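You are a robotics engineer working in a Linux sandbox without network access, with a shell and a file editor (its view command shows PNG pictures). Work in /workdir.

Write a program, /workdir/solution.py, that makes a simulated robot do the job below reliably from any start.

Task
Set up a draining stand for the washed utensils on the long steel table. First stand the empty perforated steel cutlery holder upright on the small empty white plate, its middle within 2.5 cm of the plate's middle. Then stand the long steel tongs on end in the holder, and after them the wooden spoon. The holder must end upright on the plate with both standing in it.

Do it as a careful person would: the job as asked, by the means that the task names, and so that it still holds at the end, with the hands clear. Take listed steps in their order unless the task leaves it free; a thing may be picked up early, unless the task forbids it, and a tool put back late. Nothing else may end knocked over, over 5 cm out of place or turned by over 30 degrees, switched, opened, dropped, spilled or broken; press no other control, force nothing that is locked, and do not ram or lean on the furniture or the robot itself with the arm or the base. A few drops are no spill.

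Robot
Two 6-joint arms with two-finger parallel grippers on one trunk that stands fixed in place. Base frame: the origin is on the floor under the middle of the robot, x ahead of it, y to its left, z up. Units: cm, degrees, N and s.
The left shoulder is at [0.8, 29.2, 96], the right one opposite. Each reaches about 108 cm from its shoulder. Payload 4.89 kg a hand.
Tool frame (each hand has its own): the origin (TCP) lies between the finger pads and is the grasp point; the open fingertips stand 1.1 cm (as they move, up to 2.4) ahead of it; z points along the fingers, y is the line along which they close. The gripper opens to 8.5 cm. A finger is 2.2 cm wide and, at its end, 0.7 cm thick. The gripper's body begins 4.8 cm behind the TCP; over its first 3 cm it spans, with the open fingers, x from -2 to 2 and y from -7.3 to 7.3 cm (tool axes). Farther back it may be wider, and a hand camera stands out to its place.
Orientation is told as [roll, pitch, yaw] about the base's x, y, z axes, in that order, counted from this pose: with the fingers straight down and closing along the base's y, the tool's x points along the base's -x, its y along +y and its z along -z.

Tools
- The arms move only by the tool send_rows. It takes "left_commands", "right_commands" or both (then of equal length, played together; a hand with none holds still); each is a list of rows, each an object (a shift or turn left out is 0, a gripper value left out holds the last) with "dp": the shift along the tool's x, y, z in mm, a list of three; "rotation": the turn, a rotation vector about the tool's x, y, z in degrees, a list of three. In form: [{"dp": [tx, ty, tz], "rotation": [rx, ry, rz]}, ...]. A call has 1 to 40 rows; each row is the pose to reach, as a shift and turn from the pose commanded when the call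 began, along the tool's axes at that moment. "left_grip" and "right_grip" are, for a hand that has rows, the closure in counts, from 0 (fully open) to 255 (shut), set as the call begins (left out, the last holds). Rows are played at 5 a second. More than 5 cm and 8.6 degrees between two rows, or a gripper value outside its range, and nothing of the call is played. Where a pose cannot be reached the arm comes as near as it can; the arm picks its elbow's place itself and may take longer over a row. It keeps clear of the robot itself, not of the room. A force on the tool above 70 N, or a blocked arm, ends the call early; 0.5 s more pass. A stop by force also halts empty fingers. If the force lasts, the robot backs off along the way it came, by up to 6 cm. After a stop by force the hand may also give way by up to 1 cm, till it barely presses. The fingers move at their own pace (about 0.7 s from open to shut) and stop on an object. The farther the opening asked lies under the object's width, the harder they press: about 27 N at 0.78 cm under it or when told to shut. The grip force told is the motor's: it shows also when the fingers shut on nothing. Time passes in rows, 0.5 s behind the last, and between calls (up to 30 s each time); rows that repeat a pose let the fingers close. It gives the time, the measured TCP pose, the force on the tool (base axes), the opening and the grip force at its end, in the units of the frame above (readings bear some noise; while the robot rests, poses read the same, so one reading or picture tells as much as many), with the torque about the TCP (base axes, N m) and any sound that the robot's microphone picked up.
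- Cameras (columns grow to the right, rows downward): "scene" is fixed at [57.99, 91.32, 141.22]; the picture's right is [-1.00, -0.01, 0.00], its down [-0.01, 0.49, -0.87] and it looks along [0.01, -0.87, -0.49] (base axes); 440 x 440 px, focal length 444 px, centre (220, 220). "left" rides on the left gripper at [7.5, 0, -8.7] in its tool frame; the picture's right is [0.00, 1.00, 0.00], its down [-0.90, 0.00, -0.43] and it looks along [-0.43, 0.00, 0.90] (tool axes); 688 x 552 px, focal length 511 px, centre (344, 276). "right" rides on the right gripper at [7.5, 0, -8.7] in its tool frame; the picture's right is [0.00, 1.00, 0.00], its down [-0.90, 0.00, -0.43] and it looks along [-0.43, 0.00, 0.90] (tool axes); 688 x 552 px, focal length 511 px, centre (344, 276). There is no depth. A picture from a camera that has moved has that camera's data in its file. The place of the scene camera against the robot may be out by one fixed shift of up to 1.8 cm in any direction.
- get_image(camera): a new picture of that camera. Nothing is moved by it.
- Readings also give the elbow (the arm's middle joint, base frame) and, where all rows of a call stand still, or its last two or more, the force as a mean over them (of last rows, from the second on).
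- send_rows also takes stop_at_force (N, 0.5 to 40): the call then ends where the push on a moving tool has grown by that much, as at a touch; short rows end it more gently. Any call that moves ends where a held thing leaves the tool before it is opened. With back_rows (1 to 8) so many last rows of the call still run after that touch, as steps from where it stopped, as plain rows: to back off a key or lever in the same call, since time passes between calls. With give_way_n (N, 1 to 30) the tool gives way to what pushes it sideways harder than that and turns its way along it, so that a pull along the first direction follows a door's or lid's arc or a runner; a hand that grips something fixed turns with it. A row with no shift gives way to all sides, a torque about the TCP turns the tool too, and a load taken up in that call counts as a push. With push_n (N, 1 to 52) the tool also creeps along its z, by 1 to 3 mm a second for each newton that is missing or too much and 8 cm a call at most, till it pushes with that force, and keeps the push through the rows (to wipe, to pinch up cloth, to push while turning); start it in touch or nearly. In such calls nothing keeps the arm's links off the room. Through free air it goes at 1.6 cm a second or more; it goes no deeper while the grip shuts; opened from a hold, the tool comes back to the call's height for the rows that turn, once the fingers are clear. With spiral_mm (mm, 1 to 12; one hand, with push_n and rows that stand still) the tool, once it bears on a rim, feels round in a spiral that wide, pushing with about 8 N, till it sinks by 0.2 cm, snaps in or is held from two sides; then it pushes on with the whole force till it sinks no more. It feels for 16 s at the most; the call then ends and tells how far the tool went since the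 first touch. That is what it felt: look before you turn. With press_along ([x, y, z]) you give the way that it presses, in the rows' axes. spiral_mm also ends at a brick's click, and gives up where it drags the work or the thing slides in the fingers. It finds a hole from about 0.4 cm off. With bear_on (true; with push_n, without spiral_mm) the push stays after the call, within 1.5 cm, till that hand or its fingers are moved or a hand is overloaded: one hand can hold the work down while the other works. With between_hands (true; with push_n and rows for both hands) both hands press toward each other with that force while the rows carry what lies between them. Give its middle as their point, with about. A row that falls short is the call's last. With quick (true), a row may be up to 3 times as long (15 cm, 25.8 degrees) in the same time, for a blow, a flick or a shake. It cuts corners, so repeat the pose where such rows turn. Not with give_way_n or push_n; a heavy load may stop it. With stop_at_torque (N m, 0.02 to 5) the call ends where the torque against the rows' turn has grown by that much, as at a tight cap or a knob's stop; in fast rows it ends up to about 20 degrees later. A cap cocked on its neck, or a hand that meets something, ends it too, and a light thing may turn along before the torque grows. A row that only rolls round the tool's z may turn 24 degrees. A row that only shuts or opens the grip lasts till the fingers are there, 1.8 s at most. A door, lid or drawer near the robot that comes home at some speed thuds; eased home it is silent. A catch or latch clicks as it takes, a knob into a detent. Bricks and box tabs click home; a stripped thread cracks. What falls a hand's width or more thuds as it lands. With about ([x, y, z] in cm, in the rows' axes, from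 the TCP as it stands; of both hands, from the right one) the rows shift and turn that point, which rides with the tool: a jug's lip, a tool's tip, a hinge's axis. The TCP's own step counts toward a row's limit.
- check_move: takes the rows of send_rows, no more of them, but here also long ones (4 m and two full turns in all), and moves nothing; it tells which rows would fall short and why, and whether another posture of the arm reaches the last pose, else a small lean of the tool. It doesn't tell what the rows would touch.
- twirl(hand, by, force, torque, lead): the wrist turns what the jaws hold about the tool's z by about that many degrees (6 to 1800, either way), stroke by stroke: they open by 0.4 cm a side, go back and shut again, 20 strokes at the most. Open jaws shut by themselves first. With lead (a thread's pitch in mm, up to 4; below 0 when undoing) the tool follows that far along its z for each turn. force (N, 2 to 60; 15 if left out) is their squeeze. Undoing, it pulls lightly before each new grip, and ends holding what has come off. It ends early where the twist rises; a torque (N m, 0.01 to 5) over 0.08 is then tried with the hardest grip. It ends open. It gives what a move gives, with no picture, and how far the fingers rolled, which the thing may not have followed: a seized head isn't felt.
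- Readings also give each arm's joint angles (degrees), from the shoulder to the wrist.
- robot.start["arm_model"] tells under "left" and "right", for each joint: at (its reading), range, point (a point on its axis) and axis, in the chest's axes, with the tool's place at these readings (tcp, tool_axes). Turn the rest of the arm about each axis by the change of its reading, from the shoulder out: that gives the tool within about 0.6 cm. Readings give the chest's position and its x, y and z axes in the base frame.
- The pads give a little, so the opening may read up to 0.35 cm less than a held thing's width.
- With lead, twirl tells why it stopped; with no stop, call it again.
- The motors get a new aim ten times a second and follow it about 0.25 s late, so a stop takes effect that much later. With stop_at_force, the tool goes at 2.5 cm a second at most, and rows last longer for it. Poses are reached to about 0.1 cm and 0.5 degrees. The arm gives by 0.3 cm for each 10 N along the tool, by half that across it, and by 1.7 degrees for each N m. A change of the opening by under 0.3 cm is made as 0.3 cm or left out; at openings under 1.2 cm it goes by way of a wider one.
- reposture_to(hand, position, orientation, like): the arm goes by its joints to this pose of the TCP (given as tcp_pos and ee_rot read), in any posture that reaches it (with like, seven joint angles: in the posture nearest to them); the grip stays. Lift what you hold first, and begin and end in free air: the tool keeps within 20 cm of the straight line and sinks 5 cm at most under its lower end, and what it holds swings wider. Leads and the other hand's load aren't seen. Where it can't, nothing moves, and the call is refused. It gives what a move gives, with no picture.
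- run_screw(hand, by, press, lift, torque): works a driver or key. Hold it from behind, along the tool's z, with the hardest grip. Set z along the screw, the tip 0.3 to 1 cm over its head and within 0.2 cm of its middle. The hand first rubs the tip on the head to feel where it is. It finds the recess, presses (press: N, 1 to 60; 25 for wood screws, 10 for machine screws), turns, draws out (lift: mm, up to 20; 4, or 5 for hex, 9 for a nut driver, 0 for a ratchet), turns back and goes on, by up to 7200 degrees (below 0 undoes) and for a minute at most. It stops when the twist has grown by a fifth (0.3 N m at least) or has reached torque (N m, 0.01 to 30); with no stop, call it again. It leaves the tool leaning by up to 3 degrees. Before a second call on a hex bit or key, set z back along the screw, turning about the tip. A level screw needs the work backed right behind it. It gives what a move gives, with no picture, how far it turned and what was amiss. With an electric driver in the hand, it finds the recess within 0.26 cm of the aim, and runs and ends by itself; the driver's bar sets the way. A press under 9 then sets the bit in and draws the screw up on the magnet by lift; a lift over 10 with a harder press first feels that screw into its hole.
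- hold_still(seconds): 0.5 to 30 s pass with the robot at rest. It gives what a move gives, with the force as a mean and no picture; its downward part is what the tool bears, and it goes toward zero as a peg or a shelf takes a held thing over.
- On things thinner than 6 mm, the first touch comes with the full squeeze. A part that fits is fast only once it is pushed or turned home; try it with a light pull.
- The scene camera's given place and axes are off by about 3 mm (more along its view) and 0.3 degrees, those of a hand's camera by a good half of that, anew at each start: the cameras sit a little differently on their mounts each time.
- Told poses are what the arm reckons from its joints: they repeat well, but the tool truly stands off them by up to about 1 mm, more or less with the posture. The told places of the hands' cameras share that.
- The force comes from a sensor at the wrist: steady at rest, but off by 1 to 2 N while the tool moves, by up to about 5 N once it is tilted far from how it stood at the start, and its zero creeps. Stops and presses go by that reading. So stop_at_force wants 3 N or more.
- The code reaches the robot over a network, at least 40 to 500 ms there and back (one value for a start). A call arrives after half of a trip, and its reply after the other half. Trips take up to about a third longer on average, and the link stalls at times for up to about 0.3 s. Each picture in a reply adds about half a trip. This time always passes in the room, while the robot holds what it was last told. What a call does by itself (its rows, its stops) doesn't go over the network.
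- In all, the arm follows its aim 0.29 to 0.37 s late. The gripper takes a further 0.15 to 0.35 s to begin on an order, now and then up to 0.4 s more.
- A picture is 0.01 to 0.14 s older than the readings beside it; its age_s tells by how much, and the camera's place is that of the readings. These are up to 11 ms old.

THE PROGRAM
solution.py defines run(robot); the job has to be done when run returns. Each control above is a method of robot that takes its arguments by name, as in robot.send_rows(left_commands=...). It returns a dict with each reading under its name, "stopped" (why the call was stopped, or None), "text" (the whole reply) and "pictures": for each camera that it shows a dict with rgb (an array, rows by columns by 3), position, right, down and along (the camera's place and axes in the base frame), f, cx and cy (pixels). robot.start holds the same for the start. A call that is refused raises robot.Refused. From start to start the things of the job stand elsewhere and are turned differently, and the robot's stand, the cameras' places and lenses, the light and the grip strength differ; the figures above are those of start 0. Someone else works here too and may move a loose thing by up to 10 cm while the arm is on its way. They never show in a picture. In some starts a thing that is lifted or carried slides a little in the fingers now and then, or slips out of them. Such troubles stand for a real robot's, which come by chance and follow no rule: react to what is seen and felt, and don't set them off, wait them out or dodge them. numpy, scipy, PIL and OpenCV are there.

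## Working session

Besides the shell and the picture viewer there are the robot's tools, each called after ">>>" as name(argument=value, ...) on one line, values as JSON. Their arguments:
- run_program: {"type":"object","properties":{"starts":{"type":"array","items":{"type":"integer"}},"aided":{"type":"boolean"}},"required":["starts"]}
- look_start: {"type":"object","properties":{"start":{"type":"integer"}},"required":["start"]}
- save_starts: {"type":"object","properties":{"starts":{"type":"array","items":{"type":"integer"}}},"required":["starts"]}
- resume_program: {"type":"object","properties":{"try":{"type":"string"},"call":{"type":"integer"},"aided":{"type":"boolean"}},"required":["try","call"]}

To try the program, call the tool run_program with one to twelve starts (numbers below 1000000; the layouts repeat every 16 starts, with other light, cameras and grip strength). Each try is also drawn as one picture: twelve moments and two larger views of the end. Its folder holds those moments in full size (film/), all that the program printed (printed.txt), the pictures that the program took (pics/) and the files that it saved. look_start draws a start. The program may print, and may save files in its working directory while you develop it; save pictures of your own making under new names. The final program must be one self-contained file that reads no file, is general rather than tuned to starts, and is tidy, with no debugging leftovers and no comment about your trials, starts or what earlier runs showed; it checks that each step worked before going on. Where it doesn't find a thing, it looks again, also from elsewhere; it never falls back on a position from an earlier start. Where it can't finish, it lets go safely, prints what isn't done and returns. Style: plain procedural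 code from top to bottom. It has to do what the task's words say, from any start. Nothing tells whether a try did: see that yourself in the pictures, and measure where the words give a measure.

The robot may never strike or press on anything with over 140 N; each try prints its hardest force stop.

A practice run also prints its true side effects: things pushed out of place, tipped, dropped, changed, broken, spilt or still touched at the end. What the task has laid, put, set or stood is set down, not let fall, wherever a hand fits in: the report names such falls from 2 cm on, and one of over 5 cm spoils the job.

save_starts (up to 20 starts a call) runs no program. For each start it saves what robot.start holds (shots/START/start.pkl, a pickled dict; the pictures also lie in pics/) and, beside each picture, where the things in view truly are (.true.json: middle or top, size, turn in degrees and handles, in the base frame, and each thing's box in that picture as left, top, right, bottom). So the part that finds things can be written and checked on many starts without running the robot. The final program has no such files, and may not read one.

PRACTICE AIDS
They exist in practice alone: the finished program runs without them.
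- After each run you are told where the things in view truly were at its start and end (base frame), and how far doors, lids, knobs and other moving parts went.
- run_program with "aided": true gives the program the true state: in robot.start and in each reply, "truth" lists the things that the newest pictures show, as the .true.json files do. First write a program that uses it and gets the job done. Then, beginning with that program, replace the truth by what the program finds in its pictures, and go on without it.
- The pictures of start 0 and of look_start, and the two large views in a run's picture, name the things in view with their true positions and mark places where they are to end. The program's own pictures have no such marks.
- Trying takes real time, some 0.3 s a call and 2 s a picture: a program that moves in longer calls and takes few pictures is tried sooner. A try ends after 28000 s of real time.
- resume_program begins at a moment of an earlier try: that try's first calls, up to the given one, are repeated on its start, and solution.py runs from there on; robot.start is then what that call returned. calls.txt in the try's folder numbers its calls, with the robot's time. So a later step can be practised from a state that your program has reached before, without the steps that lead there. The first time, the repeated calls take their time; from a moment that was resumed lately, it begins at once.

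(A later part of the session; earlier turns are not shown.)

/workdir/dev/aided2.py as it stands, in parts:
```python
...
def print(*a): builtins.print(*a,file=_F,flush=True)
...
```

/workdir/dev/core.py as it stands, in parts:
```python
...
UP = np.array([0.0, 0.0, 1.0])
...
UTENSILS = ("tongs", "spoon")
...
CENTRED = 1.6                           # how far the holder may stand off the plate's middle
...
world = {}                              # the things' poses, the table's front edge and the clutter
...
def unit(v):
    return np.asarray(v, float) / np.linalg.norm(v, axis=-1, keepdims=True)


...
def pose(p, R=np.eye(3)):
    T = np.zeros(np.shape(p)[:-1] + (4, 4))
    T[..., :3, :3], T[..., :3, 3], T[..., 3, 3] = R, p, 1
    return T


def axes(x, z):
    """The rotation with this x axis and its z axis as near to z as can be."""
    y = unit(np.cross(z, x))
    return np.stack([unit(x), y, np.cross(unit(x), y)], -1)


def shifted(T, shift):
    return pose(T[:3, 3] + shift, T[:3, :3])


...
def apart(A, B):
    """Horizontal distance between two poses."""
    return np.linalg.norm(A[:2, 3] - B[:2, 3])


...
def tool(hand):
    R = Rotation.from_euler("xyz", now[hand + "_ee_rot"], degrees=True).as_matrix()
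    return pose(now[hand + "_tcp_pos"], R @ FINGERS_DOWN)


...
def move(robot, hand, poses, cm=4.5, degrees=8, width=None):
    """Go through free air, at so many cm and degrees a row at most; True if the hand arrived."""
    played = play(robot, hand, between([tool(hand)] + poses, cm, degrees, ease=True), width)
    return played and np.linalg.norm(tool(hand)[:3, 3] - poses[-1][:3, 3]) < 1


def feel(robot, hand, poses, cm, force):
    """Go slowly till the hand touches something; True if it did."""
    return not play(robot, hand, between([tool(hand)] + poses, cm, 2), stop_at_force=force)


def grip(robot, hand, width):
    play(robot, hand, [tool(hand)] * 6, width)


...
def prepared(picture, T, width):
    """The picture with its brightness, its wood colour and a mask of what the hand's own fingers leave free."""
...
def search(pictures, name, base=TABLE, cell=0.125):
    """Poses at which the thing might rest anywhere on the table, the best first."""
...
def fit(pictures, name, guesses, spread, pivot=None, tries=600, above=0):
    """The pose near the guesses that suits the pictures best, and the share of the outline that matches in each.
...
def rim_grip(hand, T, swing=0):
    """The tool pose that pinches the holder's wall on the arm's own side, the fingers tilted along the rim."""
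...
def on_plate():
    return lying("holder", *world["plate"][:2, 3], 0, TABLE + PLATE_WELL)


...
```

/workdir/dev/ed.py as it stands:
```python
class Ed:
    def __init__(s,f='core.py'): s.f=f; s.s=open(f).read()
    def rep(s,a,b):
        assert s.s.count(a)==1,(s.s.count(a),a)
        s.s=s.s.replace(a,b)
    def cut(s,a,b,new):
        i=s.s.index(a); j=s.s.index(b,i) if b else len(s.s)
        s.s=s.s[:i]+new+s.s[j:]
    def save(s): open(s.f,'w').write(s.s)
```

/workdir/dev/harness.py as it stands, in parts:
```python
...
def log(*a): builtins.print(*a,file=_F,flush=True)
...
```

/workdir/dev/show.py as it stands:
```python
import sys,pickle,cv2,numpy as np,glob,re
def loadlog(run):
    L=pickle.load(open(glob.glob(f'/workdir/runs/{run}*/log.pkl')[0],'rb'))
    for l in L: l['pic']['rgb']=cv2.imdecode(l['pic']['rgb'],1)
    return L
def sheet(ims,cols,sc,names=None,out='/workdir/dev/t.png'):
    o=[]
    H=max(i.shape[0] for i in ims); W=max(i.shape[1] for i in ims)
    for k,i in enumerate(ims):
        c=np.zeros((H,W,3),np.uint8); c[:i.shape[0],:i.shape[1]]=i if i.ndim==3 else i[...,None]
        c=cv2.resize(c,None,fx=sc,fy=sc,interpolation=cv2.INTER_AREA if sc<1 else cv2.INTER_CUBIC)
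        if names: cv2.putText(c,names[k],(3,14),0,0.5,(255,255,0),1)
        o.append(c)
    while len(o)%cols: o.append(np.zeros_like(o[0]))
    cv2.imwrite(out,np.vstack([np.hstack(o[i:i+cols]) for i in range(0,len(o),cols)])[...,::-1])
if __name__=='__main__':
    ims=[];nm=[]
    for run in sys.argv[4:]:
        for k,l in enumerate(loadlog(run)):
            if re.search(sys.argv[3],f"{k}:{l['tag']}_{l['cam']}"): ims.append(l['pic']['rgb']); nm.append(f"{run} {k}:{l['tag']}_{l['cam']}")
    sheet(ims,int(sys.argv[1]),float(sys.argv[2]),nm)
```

View /workdir/dev/t.png

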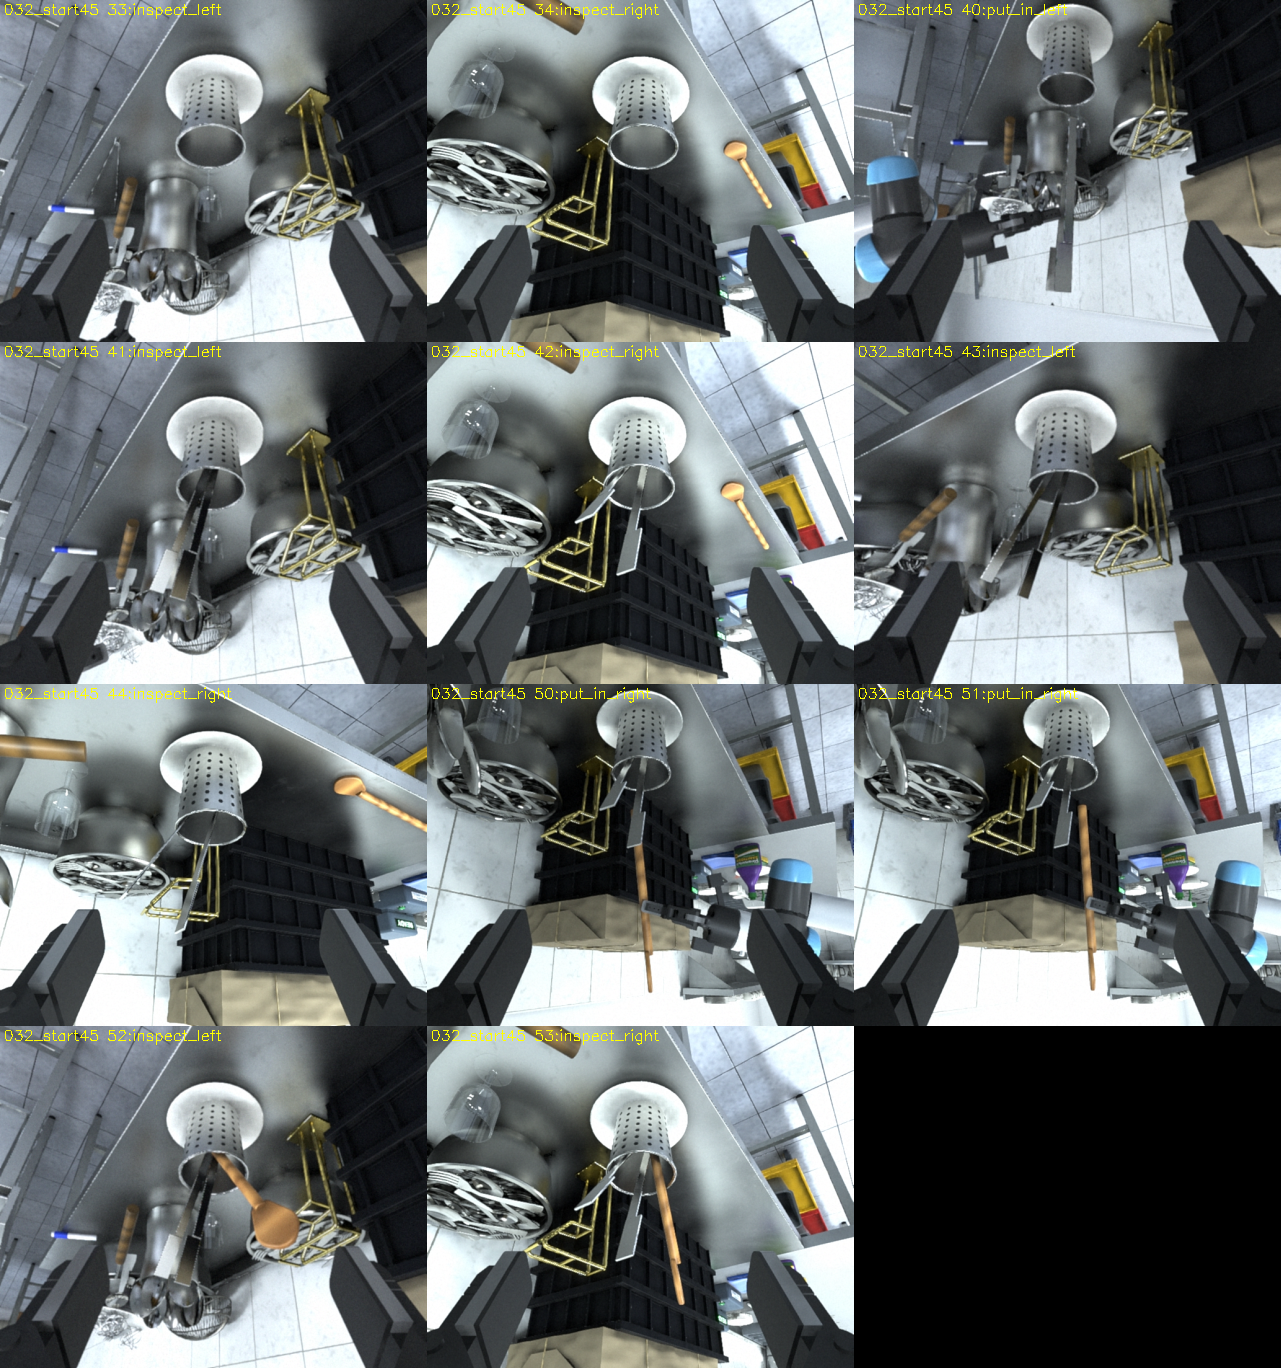

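```bash
cd /workdir/dev; cat > e.py <<'EOF'
from ed import Ed
e=Ed()
e.rep('''def carry_holder(robot, hand, swing):''','''def squared(T, G):
    """The holder's pose, spun so that its x axis runs along the wall where the tool pose G pinches it."""
    return pose(T[:3, 3], axes(np.cross(G[:3, 1], T[:3, 2]), T[:3, 2]))


def carry_holder(robot, hand, swing):''')
e.rep('''    across = start[:3, 1] * [1, 1, 0]
    held = np.linalg.inv(start) @ pose(world["holder"][:3, 3], axes(np.cross(across, UP), UP))
''','''    held = np.linalg.inv(start) @ squared(world["holder"], start)
''')
e.rep('''        goal = on_plate()
        across = rim_grip(hand, goal, swing)[:3, 1] * [1, 1, 0]
        over = pose(goal[:3, 3] + UP * 3, axes(np.cross(across, UP), UP)) @ np.linalg.inv(held)
        T = tool(hand)
''','''        T, goal = tool(hand), on_plate()
        over = shifted(squared(goal, rim_grip(hand, goal, swing)), UP * 3) @ np.linalg.inv(held)
''')
e.rep('''                held = np.linalg.inv(tool(hand)) @ T
    feel(''','''                held = np.linalg.inv(tool(hand)) @ squared(T, tool(hand))
    feel(''')
e.save()
EOF
python3 e.py
cat > inject.py <<'EOF'

_carry=carry_holder; N=[0]
def carry_holder(robot,hand,swing):
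    N[0]+=1
    if N[0]>1: return _carry(robot,hand,swing)
    y=world['plate'][1,3]; key=min({-13.3:0,-16.4:1,-11.9:2,-1.2:3,-3.5:4,-7.8:5}.items(),key=lambda kv:abs(kv[0]-y))[1]
    log('INJECT',key)
    if key>=4:
        world['plate']=shifted(world['plate'],[[-5,7,0],[-6,-6,0]][key-4]); return _carry(robot,hand,swing)
    off=[4,6.5,9,11.5][key]
    start=tool(hand); move(robot,hand,[shifted(start,UP*3.5)],cm=0.8)
    d=world['plate'][:3,3]-world['holder'][:3,3]; d[2]=0; d=d-unit(d)*off
    move(robot,hand,[shifted(start,UP*3.5+d)],cm=2)
    world['holder']=shifted(world['holder'],d)
    grip(robot,hand,2.0)
UTENSILS_=UTENSILS
def undone(inside): return ["holder"]*int(apart(world["holder"],world["plate"])>CENTRED)
EOF
cat core.py harness.py inject.py > ../solution.py
```

```text
(no output)
```

>>> run_program(starts=[40,41,43,44,45,47], aided=true)

```text
start 40: the program ran to its end; ended at 256 s after 157 calls; force stops 0; side effects: none; picture: runs/033_start40/film.png
truly, at the start (base frame, cm): cutlery holder middle [81.3, 16.1, 91.8], turned 86.0 degrees; side plate middle [75.8, -13.3, 85.9], turned -12.0 degrees; long tongs middle [69.4, -42.7, 86.3], turned -77.0 degrees; wooden spoon middle [71.0, 30.8, 85.8], turned -90.0 degrees
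truly, at the end (base frame, cm): cutlery holder middle [76.7, -9.7, 93.0], turned 92.0 degrees; side plate middle [75.8, -13.3, 85.9], turned -11.0 degrees; long tongs middle [69.4, -42.7, 86.3], turned -77.0 degrees; wooden spoon middle [71.0, 30.8, 85.8], turned -90.0 degrees; griddle turner middle [77.2, -44.5, 99.4], turned -75.0 degrees; serving spoon middle [83.3, -40.7, 100.0], turned 119.0 degrees
Not done. Not in place: holder

start 41: the program ran to its end; ended at 279 s after 165 calls; force stops 0; side effects: none; picture: runs/033_start41/film.png
truly, at the start (base frame, cm): cutlery holder middle [64.4, 5.2, 91.8], turned -91.0 degrees; side plate middle [69.2, -16.4, 85.9], turned -49.0 degrees; long tongs middle [64.4, -47.7, 86.3], turned -77.0 degrees; wooden spoon middle [75.4, 32.4, 85.8], turned -102.0 degrees; griddle turner middle [72.3, -49.5, 99.4], turned -75.0 degrees; serving spoon middle [78.4, -45.7, 100.0], turned 119.0 degrees; serving spoon middle [80.0, -42.2, 99.3], turned 136.0 degrees; serving spoon middle [83.7, -39.9, 100.4], turned 99.0 degrees
truly, at the end (base frame, cm): cutlery holder middle [68.2, -11.2, 93.3], turned -89.0 degrees; side plate middle [69.2, -16.4, 85.9], turned -49.0 degrees; long tongs middle [64.4, -47.7, 86.3], turned -77.0 degrees; wooden spoon middle [75.4, 32.4, 85.8], turned -102.0 degrees; griddle turner middle [72.3, -49.5, 99.4], turned -75.0 degrees; serving spoon middle [78.4, -45.7, 100.0], turned 119.0 degrees; serving spoon middle [80.0, -42.2, 99.3], turned 136.0 degrees; serving spoon middle [83.7, -39.9, 100.4], turned 99.0 degrees
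Not done. Not in place: holder

start 43: the program ran to its end; ended at 244 s after 154 calls; force stops 0; side effects: none; picture: runs/033_start43/film.png
truly, at the start (base frame, cm): cutlery holder middle [76.8, 8.8, 91.8], turned 18.0 degrees; side plate middle [69.4, -11.9, 85.9], turned -119.0 degrees; long tongs middle [64.4, -42.7, 86.3], turned -77.0 degrees; wooden spoon middle [71.4, 39.9, 85.8], turned -115.0 degrees; griddle turner middle [72.3, -44.5, 99.4], turned -75.0 degrees; serving spoon middle [78.4, -40.7, 100.0], turned 119.0 degrees
truly, at the end (base frame, cm): cutlery holder middle [74.8, -1.0, 92.7], turned 26.0 degrees; side plate middle [69.4, -11.9, 85.9], turned -119.0 degrees; long tongs middle [64.4, -42.7, 86.3], turned -77.0 degrees; wooden spoon middle [71.4, 39.9, 85.8], turned -115.0 degrees; griddle turner middle [72.3, -44.5, 99.4], turned -75.0 degrees; serving spoon middle [78.4, -40.7, 100.0], turned 119.0 degrees; serving spoon middle [80.0, -37.2, 99.3], turned 136.0 degrees; serving spoon middle [80.8, -43.4, 99.7], turned 92.0 degrees; serving spoon middle [83.7, -34.9, 100.4], turned 99.0 degrees
Not done. Not in place: holder

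start 44: the program ran to its end; ended at 182 s after 137 calls; force stops 0; side effects: none; picture: runs/033_start44/film.png
truly, at the start (base frame, cm): cutlery holder middle [82.7, 30.7, 91.8], turned -87.0 degrees; side plate middle [75.6, -1.2, 85.9], turned -165.0 degrees; long tongs middle [69.4, -42.7, 86.3], turned -77.0 degrees; wooden spoon middle [71.0, 30.8, 85.8], turned -90.0 degrees
truly, at the end (base frame, cm): cutlery holder middle [78.6, 12.0, 92.6], turned -88.0 degrees; side plate middle [75.6, -1.2, 85.9], turned -165.0 degrees; long tongs middle [69.4, -42.7, 86.3], turned -77.0 degrees; wooden spoon middle [71.0, 30.8, 85.8], turned -90.0 degrees; griddle turner middle [77.3, -44.5, 99.4], turned -75.0 degrees; serving spoon middle [83.4, -40.7, 100.0], turned 119.0 degrees
Not done. Not in place: holder

start 45: the program ran to its end; ended at 137 s after 78 calls; force stops 0; side effects: none; picture: runs/033_start45/film.png
truly, at the start (base frame, cm): cutlery holder middle [87.6, 26.3, 91.8], turned 108.0 degrees; side plate middle [82.6, -3.5, 85.9], turned -71.0 degrees; long tongs middle [74.4, -42.7, 86.3], turned -77.0 degrees; wooden spoon middle [74.9, 37.0, 85.8], turned -93.0 degrees
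truly, at the end (base frame, cm): cutlery holder middle [82.2, -3.6, 92.5], turned 75.0 degrees; side plate middle [82.6, -3.5, 85.9], turned -71.0 degrees; long tongs middle [74.4, -42.7, 86.3], turned -77.0 degrees; wooden spoon middle [74.9, 37.0, 85.8], turned -93.0 degrees
Done. The holder is 0.3 cm off the plate's middle.

start 47: the program ran to its end; ended at 232 s after 147 calls; force stops 0; side effects: none; picture: runs/033_start47/film.png
truly, at the start (base frame, cm): cutlery holder middle [82.0, 11.0, 91.8], turned -90.0 degrees; side plate middle [79.3, -7.8, 85.9], turned -91.0 degrees; long tongs middle [69.4, -42.7, 86.3], turned -77.0 degrees; wooden spoon middle [81.3, 36.9, 85.8], turned -103.0 degrees
truly, at the end (base frame, cm): cutlery holder middle [73.8, -13.6, 93.6], turned -96.0 degrees; side plate middle [79.3, -7.8, 85.9], turned -91.0 degrees; long tongs middle [69.4, -42.7, 86.3], turned -77.0 degrees; wooden spoon middle [81.3, 36.9, 85.8], turned -103.0 degrees; griddle turner middle [77.3, -44.5, 99.4], turned -75.0 degrees; serving spoon middle [83.4, -40.7, 100.0], turned 119.0 degrees
truly, parts that move: tongs arm turns from 0 (shut) to 14 (open) degrees: -0 at the start, -0 to -0 on the way, -0 at the end
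Not done. Not in place: holder
```

```bash
cd /workdir; for s in 40 44 47; do echo "== $s"; grep -v "^  pic" runs/033_start$s/out.txt | sed -n '/INJECT/,$p' | cut -c1-165 | head -42; done
```

```text
== 40
INJECT 0
t=68.5 l [83.04, 21.11, 100.59] [-5.0, -25.0, -16.9] w 0.69 F [3.0, 0.4, -2.6]    
t=73.5 l [78.03, -4.46, 100.5] [-4.9, -24.9, -16.9] w 0.69 F [3.4, 1.2, -2.4]    
t=76.1 l [78.04, -4.48, 100.47] [-5.0, -24.9, -16.9] w 2.0 F [3.3, -0.5, 0.0]    
t=78.6 l [78.04, -4.47, 100.47] [-5.0, -24.9, -16.9] w 3.52 F [3.3, 0.2, 0.0]    
t=80.6 l [78.03, -4.46, 104.49] [-5.0, -24.9, -16.9] w 3.52 F [3.2, -0.3, -0.5]    
t=82.7 l [77.99, -4.46, 120.92] [-4.9, -24.9, -16.9] w 3.52 F [3.4, 0.8, -0.8]    
t=85.6 l [58.52, 11.22, 128.63] [0.1, -29.8, -55.0] w 8.51 F [4.5, 1.3, 0.6]    
t=88.0 r [58.51, -38.21, 128.49] [0.0, -29.9, 55.2] w 8.51 F [0.8, 1.4, 0.5]    
  fit['plate'] -> [<[ 75.68 -13.39  86.75] x[1. 0. 0.]>,[0.36 0.31]] cpu 0.2 ([75.8, -13.3, 85.9], -11.0, 0, [85.0, 86.8])
  fit['holder'] -> [<[ 76.7  -10.83  99.  ] x[1. 0. 0.]>,[0.35 0.33]] cpu 0.2 ([76.7, -9.7, 93.0], 92.0, 8, [85.4, 100.7])
  inspect[] -> [] cpu 0.5
  reachable['left'] -> True cpu 0.0
  plan_holder[] -> [left,0] cpu 0.0
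t=91.2 r [66.64, -27.75, 121.99] [0.0, -14.3, 65.0] w 8.51 F [0.0, 0.7, -0.3]    
t=94.2 l [79.7, -6.62, 119.67] [-4.7, -24.8, -35.1] w 4.53 F [3.5, 0.6, 0.1]    
t=96.0 l [79.79, -6.39, 112.81] [-4.8, -24.8, -34.7] w 4.53 F [3.4, 0.1, 0.0]    
  fit['holder'] -> [<[ 76.82 -10.95  99.  ] x[1. 0. 0.]>,[0.48]] cpu 0.0 ([76.7, -9.7, 93.0], 92.0, 8, [85.4, 100.7])
t=98.6 l [79.87, -6.54, 102.76] [-4.6, -25.2, -34.7] w 4.53 F [3.2, 1.0, 0.4]    
  fit['holder'] -> [<[ 77.92 -11.6   99.  ] x[1. 0. 0.]>,[0.33]] cpu 0.0 ([76.7, -9.7, 93.0], 92.0, 8, [85.4, 100.7])
t=102.7 l [79.88, -6.35, 97.76] [-4.3, -24.5, -34.8] w 4.53 F [3.1, 0.7, 0.5] {'stop_at_force': 4}   
  fit['holder'] -> [<[75.46 -9.99 99.  ] x[1. 0. 0.]>,[0.18]] cpu 0.0 ([76.7, -9.7, 93.0], 92.0, 8, [85.4, 100.7])
  reach_down['left', 'holder'] -> False cpu 0.2 ([76.7, -9.7, 93.0], 92.0, 8, [85.4, 100.7])
t=105.0 l [79.77, -6.32, 101.75] [-4.3, -24.6, -34.8] w 4.53 F [3.2, 0.5, 0.1]    
t=107.4 l [79.92, -6.26, 121.02] [-4.3, -24.6, -34.8] w 4.53 F [3.0, 1.0, -0.1]    
t=110.0 l [60.3, -5.7, 123.88] [-0.3, -5.5, -0.3] w 8.51 F [0.3, 0.0, -1.2]    
t=111.9 l [61.95, -8.29, 124.44] [-0.5, -3.1, -0.4] w 8.51 F [0.1, 0.5, 0.2]  ERR 9.0 q [32.1, 48.6, 0.0, 3.6, 55.1, 91.2, 31.7]  
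  fit['holder'] -> [<[ 77.29 -10.54  99.  ] x[1. 0. 0.]>,[0.48 0.45]] cpu 0.2 ([76.7, -9.7, 93.0], 92.0, 8, [85.4, 100.7])
  locate['left', 'holder'] -> True cpu 0.3
  reachable['left'] -> True cpu 0.0
  plan_holder[] -> [left,0] cpu 0.0
t=114.0 r [66.62, -27.83, 121.97] [-0.1, -14.4, 64.9] w 8.51 F [0.6, 0.5, 0.1]    
t=116.6 l [80.34, -6.06, 119.75] [-4.7, -24.8, -34.0] w 4.53 F [4.0, 0.3, 0.2]    
t=118.3 l [80.32, -6.17, 112.81] [-4.7, -24.9, -34.5] w 4.53 F [3.7, 0.6, 0.5]    
  fit['holder'] -> [<[ 76.82 -10.97  99.  ] x[1. 0. 0.]>,[0.49]] cpu 0.0 ([76.7, -9.7, 93.0], 92.0, 8, [85.4, 100.7])
t=121.0 l [80.08, -6.7, 102.79] [-4.7, -24.9, -34.5] w 4.53 F [3.4, 0.7, 0.6]    
  fit['holder'] -> [<[ 77.16 -11.28  99.  ] x[1. 0. 0.]>,[0.34]] cpu 0.0 ([76.7, -9.7, 93.0], 92.0, 8, [85.4, 100.7])
t=125.0 l [79.95, -6.66, 97.72] [-4.7, -24.9, -34.5] w 4.53 F [3.5, 0.3, 0.7] {'stop_at_force': 4}   
  fit['holder'] -> [<[75.62 -9.93 99.  ] x[1. 0. 0.]>,[0.17]] cpu 0.0 ([76.7, -9.7, 93.0], 92.0, 8, [85.4, 100.7])
  reach_down['left', 'holder'] -> False cpu 0.2 ([76.7, -9.7, 93.0], 92.0, 8, [85.4, 100.7])
t=127.5 l [79.91, -6.64, 101.74] [-4.7, -24.9, -34.5] w 4.53 F [3.7, 0.1, 0.0]    
t=129.9 l [79.86, -6.77, 120.98] [-4.7, -24.9, -34.5] w 4.53 F [3.4, 0.9, -0.5]    
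== 44
INJECT 3
t=56.7 l [83.23, 36.21, 100.55] [-4.8, -25.0, -6.3] w 0.74 F [0.2, 0.7, -3.4]    
t=60.9 l [78.55, 15.17, 100.58] [-4.6, -25.0, -6.3] w 0.74 F [-0.3, 1.1, -2.9]    
t=63.2 l [78.55, 15.19, 100.59] [-4.5, -25.0, -6.3] w 2.03 F [0.4, 1.7, -1.1]    
t=65.5 l [78.53, 15.1, 100.61] [-4.5, -25.0, -6.3] w 3.55 F [0.1, 1.2, -1.6]    
t=67.4 l [78.51, 15.1, 104.58] [-4.5, -25.0, -6.3] w 3.55 F [-0.3, 0.3, -1.2]    
t=69.3 l [78.56, 15.08, 120.99] [-4.5, -25.0, -6.3] w 3.55 F [-0.2, 0.4, -1.5]    
t=71.9 l [57.95, 23.32, 128.66] [0.0, -29.7, -54.8] w 8.46 F [0.4, 0.7, -1.2]    
t=73.7 r [57.84, -25.98, 128.52] [-0.3, -29.8, 54.8] w 8.5 F [0.5, -0.4, 0.9]    
  fit['plate'] -> [<[75.41 -1.41 86.75] x[1. 0. 0.]>,[0.44 0.56]] cpu 0.2 ([75.6, -1.2, 85.9], -165.0, 0, [85.0, 86.8])
  fit['holder'] -> [<[79.34 13.39 98.3 ] x[1. 0. 0.]>,[0.33 0.2 ]] cpu 0.2 ([78.6, 12.0, 92.6], -88.0, 14, [84.5, 100.7])
t=76.3 l [45.96, 15.65, 122.98] [0.0, -39.4, -29.9] w 8.46 F [0.5, 0.9, -2.1]    
t=78.4 r [45.95, -18.52, 123.0] [0.4, -39.5, 29.7] w 8.5 F [0.0, -0.2, 1.7]    
  fit['plate'] -> [<[75.33 -1.26 86.75] x[1. 0. 0.]>,[0.45 0.57]] cpu 0.2 ([75.6, -1.2, 85.9], -165.0, 0, [85.0, 86.8])
  fit['holder'] -> [<[94.98 -3.02 98.3 ] x[1. 0. 0.]>,[0.26 0.11]] cpu 0.2 ([78.6, 12.0, 92.6], -88.0, 14, [84.5, 100.7])
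t=81.8 l [68.79, 23.21, 133.4] [0.2, -19.5, -75.0] w 8.46 F [0.5, -0.4, -0.4]    
t=84.7 r [68.71, -25.65, 133.47] [-0.1, -19.3, 75.1] w 8.5 F [-0.2, -0.6, 0.3]    
  fit['plate'] -> [<[75.5  -1.45 86.75] x[1. 0. 0.]>,[0.43 0.58]] cpu 0.2 ([75.6, -1.2, 85.9], -165.0, 0, [85.0, 86.8])
  fit['holder'] -> [<[79.02 13.61 98.3 ] x[1. 0. 0.]>,[0.36 0.2 ]] cpu 0.2 ([78.6, 12.0, 92.6], -88.0, 14, [84.5, 100.7])
  inspect[] -> [] cpu 1.9
  reachable['left'] -> True cpu 0.0
  plan_holder[] -> [left,0] cpu 0.0
t=87.4 r [66.49, -15.8, 122.05] [0.0, -14.6, 65.0] w 8.5 F [0.2, -0.8, 0.0]    
t=90.4 l [80.83, 18.61, 119.05] [-4.7, -24.9, -19.3] w 4.49 F [-0.2, 0.8, -0.8]    
t=92.0 l [80.81, 18.61, 112.11] [-4.7, -24.9, -19.3] w 4.49 F [0.3, 0.6, -1.2]    
  fit['holder'] -> [<[79.77 11.85 98.3 ] x[1. 0. 0.]>,[0.39]] cpu 0.0 ([78.6, 12.0, 92.6], -88.0, 14, [84.5, 100.7])
  reach_down['left', 'holder'] -> False cpu 0.1 ([78.6, 12.0, 92.6], -88.0, 14, [84.5, 100.7])
t=93.9 l [80.81, 18.6, 116.04] [-4.7, -24.9, -19.3] w 4.49 F [-0.1, 0.7, -1.6]    
t=95.1 l [80.85, 18.58, 120.98] [-4.7, -24.9, -19.3] w 4.49 F [0.0, 1.0, -1.4]    
t=97.2 l [60.23, 18.65, 124.0] [0.0, -5.6, 0.0] w 8.46 F [-0.3, 0.2, -0.2]    
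t=99.4 l [66.71, 8.59, 126.44] [0.0, 4.5, 0.0] w 8.46 F [-0.1, 0.2, -0.1]    
  fit['holder'] -> [<[79.51 13.58 98.3 ] x[1. 0. 0.]>,[0.39 0.44]] cpu 0.2 ([78.6, 12.0, 92.6], -88.0, 14, [84.5, 100.7])
  locate['left', 'holder'] -> True cpu 0.4
  reachable['left'] -> True cpu 0.0
  plan_holder[] -> [left,0] cpu 0.0
t=100.9 r [66.5, -15.8, 122.06] [0.0, -14.6, 65.0] w 8.5 F [-0.1, -1.0, 0.2]    
t=103.0 l [81.31, 18.59, 119.1] [-4.3, -24.9, -19.2] w 4.49 F [-0.1, 0.6, -1.0]    
t=104.6 l [81.34, 18.58, 112.05] [-4.8, -25.1, -19.0] w 4.49 F [-0.3, 0.5, -0.9]    
  fit['holder'] -> [<[79.75 11.76 98.3 ] x[1. 0. 0.]>,[0.4]] cpu 0.0 ([78.6, 12.0, 92.6], -88.0, 14, [84.5, 100.7])
  reach_down['left', 'holder'] -> False cpu 0.1 ([78.6, 12.0, 92.6], -88.0, 14, [84.5, 100.7])
t=106.5 l [81.32, 18.61, 116.07] [-4.8, -25.1, -19.0] w 4.49 F [-0.1, 0.7, -1.4]    
t=107.7 l [81.33, 18.57, 120.96] [-4.8, -25.0, -19.0] w 4.49 F [0.2, 0.7, -1.7]    
== 47
INJECT 5
t=64.2 l [84.02, 16.04, 100.59] [-4.9, -24.7, -20.0] w 0.89 F [-0.9, 1.4, -1.1]    
  reachable['left'] -> True cpu 0.0
t=69.5 l [76.21, -9.48, 100.8] [-4.0, -24.6, -38.1] w 0.73 F [-0.7, 0.8, -1.6]    
t=71.6 r [55.44, -20.96, 122.09] [0.0, -14.4, 35.1] w 8.51 F [0.1, -0.6, 0.9]    
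t=74.0 r [63.89, -28.01, 121.95] [0.0, -14.7, 65.0] w 8.51 F [-0.2, 0.1, 0.6]    
  fit['plate'] -> [<[78.71 -7.73 86.75] x[1. 0. 0.]>,[0.28 0.23]] cpu 0.2 ([79.3, -7.8, 85.9], -91.0, 0, [85.0, 86.8])
  fit['holder'] -> [<[ 72.85 -13.52 101.97] x[ 0.74 -0.67  0.03]>,[0.45 0.42]] cpu 0.2 ([73.4, -13.7, 95.2], -100.0, 3, [88.1, 102.4])
t=79.0 l [76.26, -9.4, 99.28] [-4.1, -24.4, -38.1] w 0.73 F [-1.3, -0.1, 1.1] {'stop_at_force': 4}  STOP stopped in row 16 (left hand): the force on the tool changed
  carry_holder['left'] -> None cpu 0.6
t=81.7 l [76.25, -9.41, 99.28] [-4.0, -24.4, -38.1] w 3.46 F [-1.2, -0.7, 0.9]    
t=83.6 l [76.19, -9.47, 103.3] [-4.0, -24.4, -38.1] w 3.46 F [-0.7, -0.7, -0.4]    
t=85.7 l [76.27, -9.36, 120.93] [-4.0, -24.4, -38.1] w 3.46 F [-1.5, -0.5, -0.2]    
t=88.6 l [55.63, 11.0, 128.57] [-0.3, -29.8, -54.7] w 8.51 F [-0.5, -1.3, -0.1]    
t=90.8 r [55.66, -38.3, 128.63] [-0.1, -29.7, 55.1] w 8.51 F [0.4, -0.1, 1.2]    
  fit['plate'] -> [<[79.11 -7.59 86.75] x[1. 0. 0.]>,[0.45 0.23]] cpu 0.2 ([79.3, -7.8, 85.9], -91.0, 0, [85.0, 86.8])
  fit['holder'] -> [<[ 74.99 -11.91  98.3 ] x[1. 0. 0.]>,[0.03 0.42]] cpu 0.2 ([73.8, -13.6, 93.6], -96.0, 0, [86.8, 100.3])
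t=93.8 l [49.73, 9.47, 122.94] [0.5, -39.6, -30.2] w 8.51 F [-2.0, 0.2, -0.2]    
t=96.2 r [49.65, -24.66, 122.93] [0.2, -39.5, 29.8] w 8.51 F [-0.1, -0.9, 1.6]    
  fit['plate'] -> [<[79.09 -7.57 86.75] x[1. 0. 0.]>,[0.39 0.26]] cpu 0.2 ([79.3, -7.8, 85.9], -91.0, 0, [85.0, 86.8])
  fit['holder'] -> [<[ 76.18 -12.61  98.3 ] x[1. 0. 0.]>,[0.04 0.4 ]] cpu 0.2 ([73.8, -13.6, 93.6], -96.0, 0, [86.8, 100.3])
t=99.9 l [72.44, 17.03, 133.47] [-0.1, -19.9, -75.0] w 8.51 F [-0.9, -0.8, -0.1]    
t=103.1 r [72.47, -32.04, 133.42] [-0.1, -19.3, 74.9] w 8.51 F [-0.1, -0.4, 0.4]    
  fit['plate'] -> [<[79.14 -7.74 86.75] x[1. 0. 0.]>,[0.45 0.35]] cpu 0.2 ([79.3, -7.8, 85.9], -91.0, 0, [85.0, 86.8])
  fit['holder'] -> [<[ 73.52 -12.65  98.3 ] x[1. 0. 0.]>,[0.08 0.46]] cpu 0.2 ([73.8, -13.6, 93.6], -96.0, 0, [86.8, 100.3])
t=107.9 l [60.34, -8.68, 123.88] [0.3, -5.8, 0.0] w 8.51 F [-0.9, 1.1, 0.0]    
t=109.6 l [61.15, -10.07, 124.18] [-0.1, -4.4, -0.1] w 8.51 F [-0.3, 0.4, 0.8]  ERR 10.4 q [34.0, 49.3, 0.0, 3.1, 56.1, 92.4, 33.8]  
  fit['holder'] -> [<[ 75.12 -13.99  98.3 ] x[1. 0. 0.]>,[0.4  0.39]] cpu 0.2 ([73.8, -13.6, 93.6], -96.0, 0, [86.8, 100.3])
  locate['left', 'holder'] -> True cpu 0.4
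  inspect[] -> [] cpu 2.2
  reachable['right'] -> True cpu 0.0
  plan_holder[] -> [right,0] cpu 0.0
t=113.9 l [70.06, 6.67, 121.96] [0.2, -14.7, -64.8] w 8.51 F [-1.5, -0.4, 0.1]    
t=117.0 r [76.96, -18.91, 119.1] [4.7, -25.0, 20.3] w 4.52 F [0.1, -0.6, 0.9]    
t=118.7 r [76.94, -18.99, 112.07] [4.7, -25.0, 19.8] w 4.52 F [0.0, -0.5, 1.3]    
  fit['holder'] -> [<[ 75.21 -12.45  98.3 ] x[1. 0. 0.]>,[0.4]] cpu 0.0 ([73.8, -13.6, 93.6], -96.0, 0, [86.8, 100.3])
  reach_down['right', 'holder'] -> False cpu 0.1 ([73.8, -13.6, 93.6], -96.0, 0, [86.8, 100.3])
t=121.0 r [76.97, -18.94, 116.06] [4.7, -25.0, 19.9] w 4.52 F [0.2, -0.8, 0.8]    
t=122.3 r [76.98, -19.07, 121.02] [4.7, -24.9, 19.9] w 4.52 F [-0.1, -0.4, 0.4]    
t=124.5 r [60.32, -8.97, 123.97] [0.1, -5.8, -0.2] w 8.51 F [0.1, -0.3, -0.2]    
t=126.8 r [66.63, -19.03, 126.4] [-0.1, 4.6, 0.1] w 8.51 F [-0.4, -0.1, -0.2]    
  fit['holder'] -> [<[ 74.54 -13.3   98.3 ] x[1. 0. 0.]>,[0.4  0.37]] cpu 0.2 ([73.8, -13.6, 93.6], -96.0, 0, [86.8, 100.3])
```

```bash
cd /workdir; for s in 41 43; do echo "== $s"; grep -v "^  pic" runs/033_start$s/out.txt | sed -n '/INJECT/,$p' | grep -E "fit|reach_down|STOP" | cut -c1-165 | head -14; done; cd dev; python3 show.py 4 0.46 "inspect|^(2[0-9]):" 033_start47
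```

```text
== 41
  fit['plate'] -> [<[ 68.85 -16.52  86.75] x[1. 0. 0.]>,[0.37 0.23]] cpu 0.2 ([69.2, -16.4, 85.9], -49.0, 0, [85.0, 86.8])
  fit['holder'] -> [<[ 68.68 -12.54  99.  ] x[1. 0. 0.]>,[0.23 0.31]] cpu 0.2 ([68.2, -11.1, 93.3], -90.0, 13, [85.2, 101.4])
  fit['plate'] -> [<[ 68.46 -16.96  86.75] x[1. 0. 0.]>,[0.22 0.52]] cpu 0.2 ([69.2, -16.4, 85.9], -49.0, 0, [85.0, 86.8])
  fit['holder'] -> [<[ 70.14 -11.04  99.  ] x[1. 0. 0.]>,[0.13 0.26]] cpu 0.2 ([68.2, -11.1, 93.3], -90.0, 13, [85.2, 101.4])
  fit['plate'] -> [<[ 69.12 -17.15  86.75] x[1. 0. 0.]>,[0.14 0.44]] cpu 0.2 ([69.2, -16.4, 85.9], -49.0, 0, [85.0, 86.8])
  fit['holder'] -> [<[ 68.69 -13.05  99.  ] x[1. 0. 0.]>,[0.36 0.35]] cpu 0.2 ([68.2, -11.1, 93.3], -90.0, 13, [85.2, 101.4])
  fit['holder'] -> [<[ 68.64 -12.45  99.  ] x[1. 0. 0.]>,[0.48]] cpu 0.0 ([68.2, -11.1, 93.3], -90.0, 13, [85.2, 101.4])
  fit['holder'] -> [<[ 70.3  -14.01  99.  ] x[1. 0. 0.]>,[0.28]] cpu 0.0 ([68.2, -11.1, 93.3], -90.0, 13, [85.2, 101.4])
  fit['holder'] -> [<[ 67.87 -11.98  99.  ] x[1. 0. 0.]>,[0.16]] cpu 0.0 ([68.2, -11.1, 93.3], -89.0, 13, [85.2, 101.4])
  reach_down['left', 'holder'] -> False cpu 0.2 ([68.2, -11.1, 93.3], -89.0, 13, [85.2, 101.4])
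  fit['holder'] -> [<[ 69.22 -12.42  99.  ] x[1. 0. 0.]>,[0.41 0.46]] cpu 0.1 ([68.2, -11.1, 93.3], -89.0, 13, [85.2, 101.4])
  fit['holder'] -> [<[ 68.55 -12.48  99.  ] x[1. 0. 0.]>,[0.48]] cpu 0.0 ([68.2, -11.1, 93.3], -89.0, 13, [85.2, 101.4])
  fit['holder'] -> [<[ 70.04 -14.16  99.  ] x[1. 0. 0.]>,[0.3]] cpu 0.0 ([68.2, -11.1, 93.3], -89.0, 13, [85.2, 101.4])
  fit['holder'] -> [<[ 67.72 -14.7   99.  ] x[1. 0. 0.]>,[]] cpu 0.0 ([68.2, -11.1, 93.3], -89.0, 13, [85.2, 101.4])
== 43
  fit['plate'] -> [<[ 69.27 -12.1   86.75] x[1. 0. 0.]>,[0.42 0.3 ]] cpu 0.2 ([69.4, -11.9, 85.9], -119.0, 0, [85.0, 86.8])
  fit['holder'] -> [<[76.37  0.27 98.3 ] x[1. 0. 0.]>,[0.3  0.19]] cpu 0.2 ([74.8, -1.0, 92.7], 26.0, 16, [84.2, 101.3])
  fit['plate'] -> [<[ 69.52 -12.2   86.75] x[1. 0. 0.]>,[0.34 0.46]] cpu 0.2 ([69.4, -11.9, 85.9], -119.0, 0, [85.0, 86.8])
  fit['holder'] -> [<[97.99 -9.68 98.3 ] x[1. 0. 0.]>,[0.32 0.33]] cpu 0.2 ([74.8, -1.0, 92.7], 26.0, 16, [84.2, 101.3])
  fit['plate'] -> [<[ 69.42 -12.44  86.75] x[1. 0. 0.]>,arr(8,)] cpu 0.7 ([69.4, -11.9, 85.9], -119.0, 0, [85.0, 86.8])
  fit['holder'] -> [<[76.18  0.31 98.3 ] x[1. 0. 0.]>,[0.3  0.24 0.21 0.37 0.32]] cpu 0.7 ([74.8, -1.0, 92.7], 26.0, 16, [84.2, 101.3])
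  fit['holder'] -> [<[75.94 -1.36 98.3 ] x[1. 0. 0.]>,[0.45]] cpu 0.0 ([74.8, -1.0, 92.7], 26.0, 16, [84.2, 101.3])
  reach_down['left', 'holder'] -> False cpu 0.1 ([74.8, -1.0, 92.7], 26.0, 16, [84.2, 101.3])
  fit['holder'] -> [<[76.08  0.12 98.3 ] x[1. 0. 0.]>,[0.27 0.34]] cpu 0.2 ([74.8, -1.0, 92.7], 26.0, 16, [84.2, 101.3])
  fit['holder'] -> [<[75.92 -1.26 98.3 ] x[1. 0. 0.]>,[0.46]] cpu 0.0 ([74.8, -1.0, 92.7], 26.0, 16, [84.2, 101.3])
  reach_down['left', 'holder'] -> False cpu 0.1 ([74.8, -1.0, 92.7], 26.0, 16, [84.2, 101.3])
  fit['holder'] -> [<[75.88  0.12 98.3 ] x[1. 0. 0.]>,[0.26 0.36]] cpu 0.2 ([74.8, -1.0, 92.7], 26.0, 16, [84.2, 101.3])
  fit['holder'] -> [<[76.02 -1.39 98.3 ] x[1. 0. 0.]>,[0.45]] cpu 0.0 ([74.8, -1.0, 92.7], 26.0, 16, [84.2, 101.3])
  reach_down['left', 'holder'] -> False cpu 0.1 ([74.8, -1.0, 92.7], 26.0, 16, [84.2, 101.3])
```

```bash
cd /workdir/dev; cat > t16.py <<'EOF'
import sys,glob,numpy as np
from show import loadlog
import core as c
np.set_printoptions(precision=2,suppress=True,linewidth=200)
def prep(l): return c.prepared(l['pic'],l['tools'][l['cam']],l['widths'][l['cam']])
def truth(ls,n):
    for l in ls[::-1]:
        for t in l['truth'] or []:
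            if t['name']==n: return t
for run in sys.argv[1:]:
    L=loadlog(run); k=15; n=0; print(run)
    while k<len(L)-1 and n<5:
        if L[k]['tag'] in('inspect','locate') and L[k+1]['tag']==L[k]['tag']:
            P=[prep(L[k]),prep(L[k+1])]; t=truth(L[:k+2],'cutlery holder'); w=L[k]['world']
            g=c.search(P,'holder',c.TABLE+c.PLATE_WELL)
            A,sa=c.fit(P,'holder',g,[.7,.7,0,0,0,0])
            B,sb=c.fit(P,'holder',np.vstack([g,w['holder'][None]]),[1,1,.7,7,7,0],tries=1500)
            cen=B[:3,3]-6.55*B[:3,2]
            print(k,L[k]['tag'],'off %.1f'%c.apart(g[0],w['plate']),'up',sa,'free',sb,'tilt %.0f/%s'%(np.degrees(np.arccos(B[2,2])),t['tilt']),'err',cen-t['centre'])
            k+=2; n+=1
        else: k+=1
EOF
python3 t16.py 033_start40 033_start41 033_start43 033_start44 033_start47 032_start41 032_start43 032_start46
cd ..; echo plate shares in carry; for f in runs/0{29,32}_start*/out.txt; do awk '/pic .* carry_holder/{c=1} /carry_holder\[/{c=0} c&&/fit\[.plate/{print}' $f | sed 's/.*>,\[\(.*\)\]\] cpu.*/\1/' | tr '\n' '|'; echo; done
```

```text
033_start40
18 inspect off 2.9 up [0.35 0.33] free [0.42 0.55] tilt 10/8 err [-0.15  0.06  0.44]
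23 locate off 3.0 up [0.48 0.45] free [0.61 0.62] tilt 9/8 err [-0.31 -0.13  0.76]
28 locate off 3.0 up [0.48 0.46] free [0.62 0.61] tilt 9/8 err [-0.31 -0.19  0.7 ]
33 locate off 3.0 up [0.47 0.45] free [0.62 0.61] tilt 9/8 err [-0.46 -0.08  0.93]
38 locate off 3.0 up [0.48 0.46] free [0.61 0.6 ] tilt 9/8 err [-0.25 -0.14  0.68]
033_start41
18 inspect off 4.0 up [0.23 0.31] free [0.47 0.56] tilt 12/13 err [-0.04 -0.28 -0.02]
20 inspect off 5.3 up [0.13 0.26] free [0.45 0.54] tilt 13/13 err [-0.14 -0.21  0.01]
22 inspect off 4.2 up [0.38 0.33] free [0.58 0.5 ] tilt 11/13 err [ 0.08 -0.51 -0.07]
27 locate off 4.7 up [0.41 0.46] free [0.6  0.61] tilt 13/13 err [ 0.01 -0.03  0.68]
32 locate off 4.7 up [0.42 0.48] free [0.6  0.63] tilt 12/13 err [ 0.11 -0.13  0.56]
033_start43
17 locate off 29.6 up [0.56 0.62] free [0.59 0.66] tilt 2/0 err [ 0.09 -0.1   0.24]
22 inspect off 13.0 up [0.3  0.17] free [0.57 0.3 ] tilt 15/16 err [-0.08  0.14  0.39]
24 inspect off 27.3 up [0.3  0.32] free [0.52 0.57] tilt 20/16 err [ 19.85 -11.2    1.67]
42 locate off 13.8 up [0.28 0.35] free [0.53 0.57] tilt 14/16 err [-0.11  0.07  0.43]
45 locate off 13.7 up [0.27 0.34] free [0.54 0.57] tilt 15/16 err [-0.15 -0.    0.55]
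033_start44
18 inspect off 14.8 up [0.32 0.16] free [0.54 0.4 ] tilt 13/14 err [0.44 0.07 0.  ]
20 inspect off 15.0 up [0.21 0.15] free [0.45 0.39] tilt 12/14 err [ 0.42  0.27 -0.06]
22 inspect off 15.0 up [0.38 0.17] free [0.47 0.49] tilt 12/14 err [ 0.13  0.26 -0.17]
25 locate off 15.4 up [0.4  0.46] free [0.55 0.58] tilt 13/14 err [-0.03  0.32  0.34]
28 locate off 15.4 up [0.37 0.45] free [0.54 0.58] tilt 13/14 err [0.03 0.3  0.26]
033_start47
21 inspect off 2.1 up [0.06 0.49] free [0.48 0.56] tilt 2/0 err [-0.55  0.14  0.18]
23 inspect off 6.8 up [0.08 0.45] free [0.51 0.54] tilt 2/0 err [-0.64  0.04  0.32]
25 inspect off 8.0 up [0.11 0.48] free [0.51 0.53] tilt 3/0 err [-0.03 -0.23  0.17]
27 locate off 7.8 up [0.45 0.46] free [0.61 0.61] tilt 3/0 err [ 0.07 -0.12  0.48]
30 locate off 7.4 up [0.5  0.41] free [0.61 0.57] tilt 2/0 err [-0.07  0.31  0.19]
032_start41
17 locate off 16.3 up [0.63 0.59] free [0.65 0.61] tilt 2/0 err [0.03 0.01 0.58]
25 inspect off 0.5 up [0.47 0.51] free [0.5 0.5] tilt 1/0 err [-0.01 -0.33 -0.04]
27 locate off 0.6 up [0.55] free [0.58] tilt 3/0 err [ 0.37  0.2  -0.59]
33 inspect off 0.4 up [0.44 0.46] free [0.46 0.46] tilt 1/0 err [-0.12 -0.29 -0.06]
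35 locate off 66.1 up [0.21] free [0.24] tilt 10/0 err [18.38 67.08 -0.66]
032_start43
17 locate off 29.7 up [0.54 0.64] free [0.59 0.65] tilt 2/0 err [ 0.02 -0.14  0.24]
37 inspect off 0.9 up [0.41 0.38] free [0.42 0.43] tilt 2/0 err [-0.1  -0.07  0.19]
39 locate off 0.7 up [0.5] free [0.53] tilt 6/0 err [ 2.37  0.96 -2.14]
45 inspect off 0.2 up [0.35 0.38] free [0.33 0.45] tilt 2/0 err [0.29 0.17 0.22]
47 locate off 67.1 up [0.18] free [0.18] tilt 14/0 err [14.76 67.47  0.64]
032_start46
33 inspect off 0.3 up [0.38 0.51] free [0.38 0.54] tilt 2/0 err [-0.26  0.01  0.09]
35 locate off 0.9 up [0.51] free [0.58] tilt 1/0 err [-0.75 -0.23  0.94]
41 inspect off 0.9 up [0.37 0.43] free [0.34 0.51] tilt 3/0 err [-0.24  0.06  0.14]
43 locate off 34.3 up [0.25 0.12] free [0.27 0.17] tilt 6/0 err [17.94 29.94 -0.58]
49 inspect off 0.9 up [0.23 0.45] free [0.32 0.42] tilt 2/0 err [-0.28 -0.04  0.17]
plate shares in carry
0.46 0.48|0.44 0.42|
0.43 0.45|0.33 0.42|0.4  0.39|
0.36 0.41|0.38 0.37|
0.48 0.36|0.44 0.37|
0.38 0.33|
0.43 0.42|
0.39 0.3 |0.37 0.32|
0.38 0.39|
0.43 0.44|0.4  0.42|
0.46 0.39|0.45 0.4 |0.43 0.39|0.44 0.37|0.47 0.4 |
0.46 0.48|0.42 0.47|0.43 0.45|0.45 0.41|
0.4  0.39|0.37 0.38|0.37 0.37|0.35 0.39|0.36 0.4 |
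0.39 0.33|0.37 0.33|0.39 0.29|0.36 0.33|0.4  0.32|
0.48 0.47|0.49 0.46|0.48 0.44|
```

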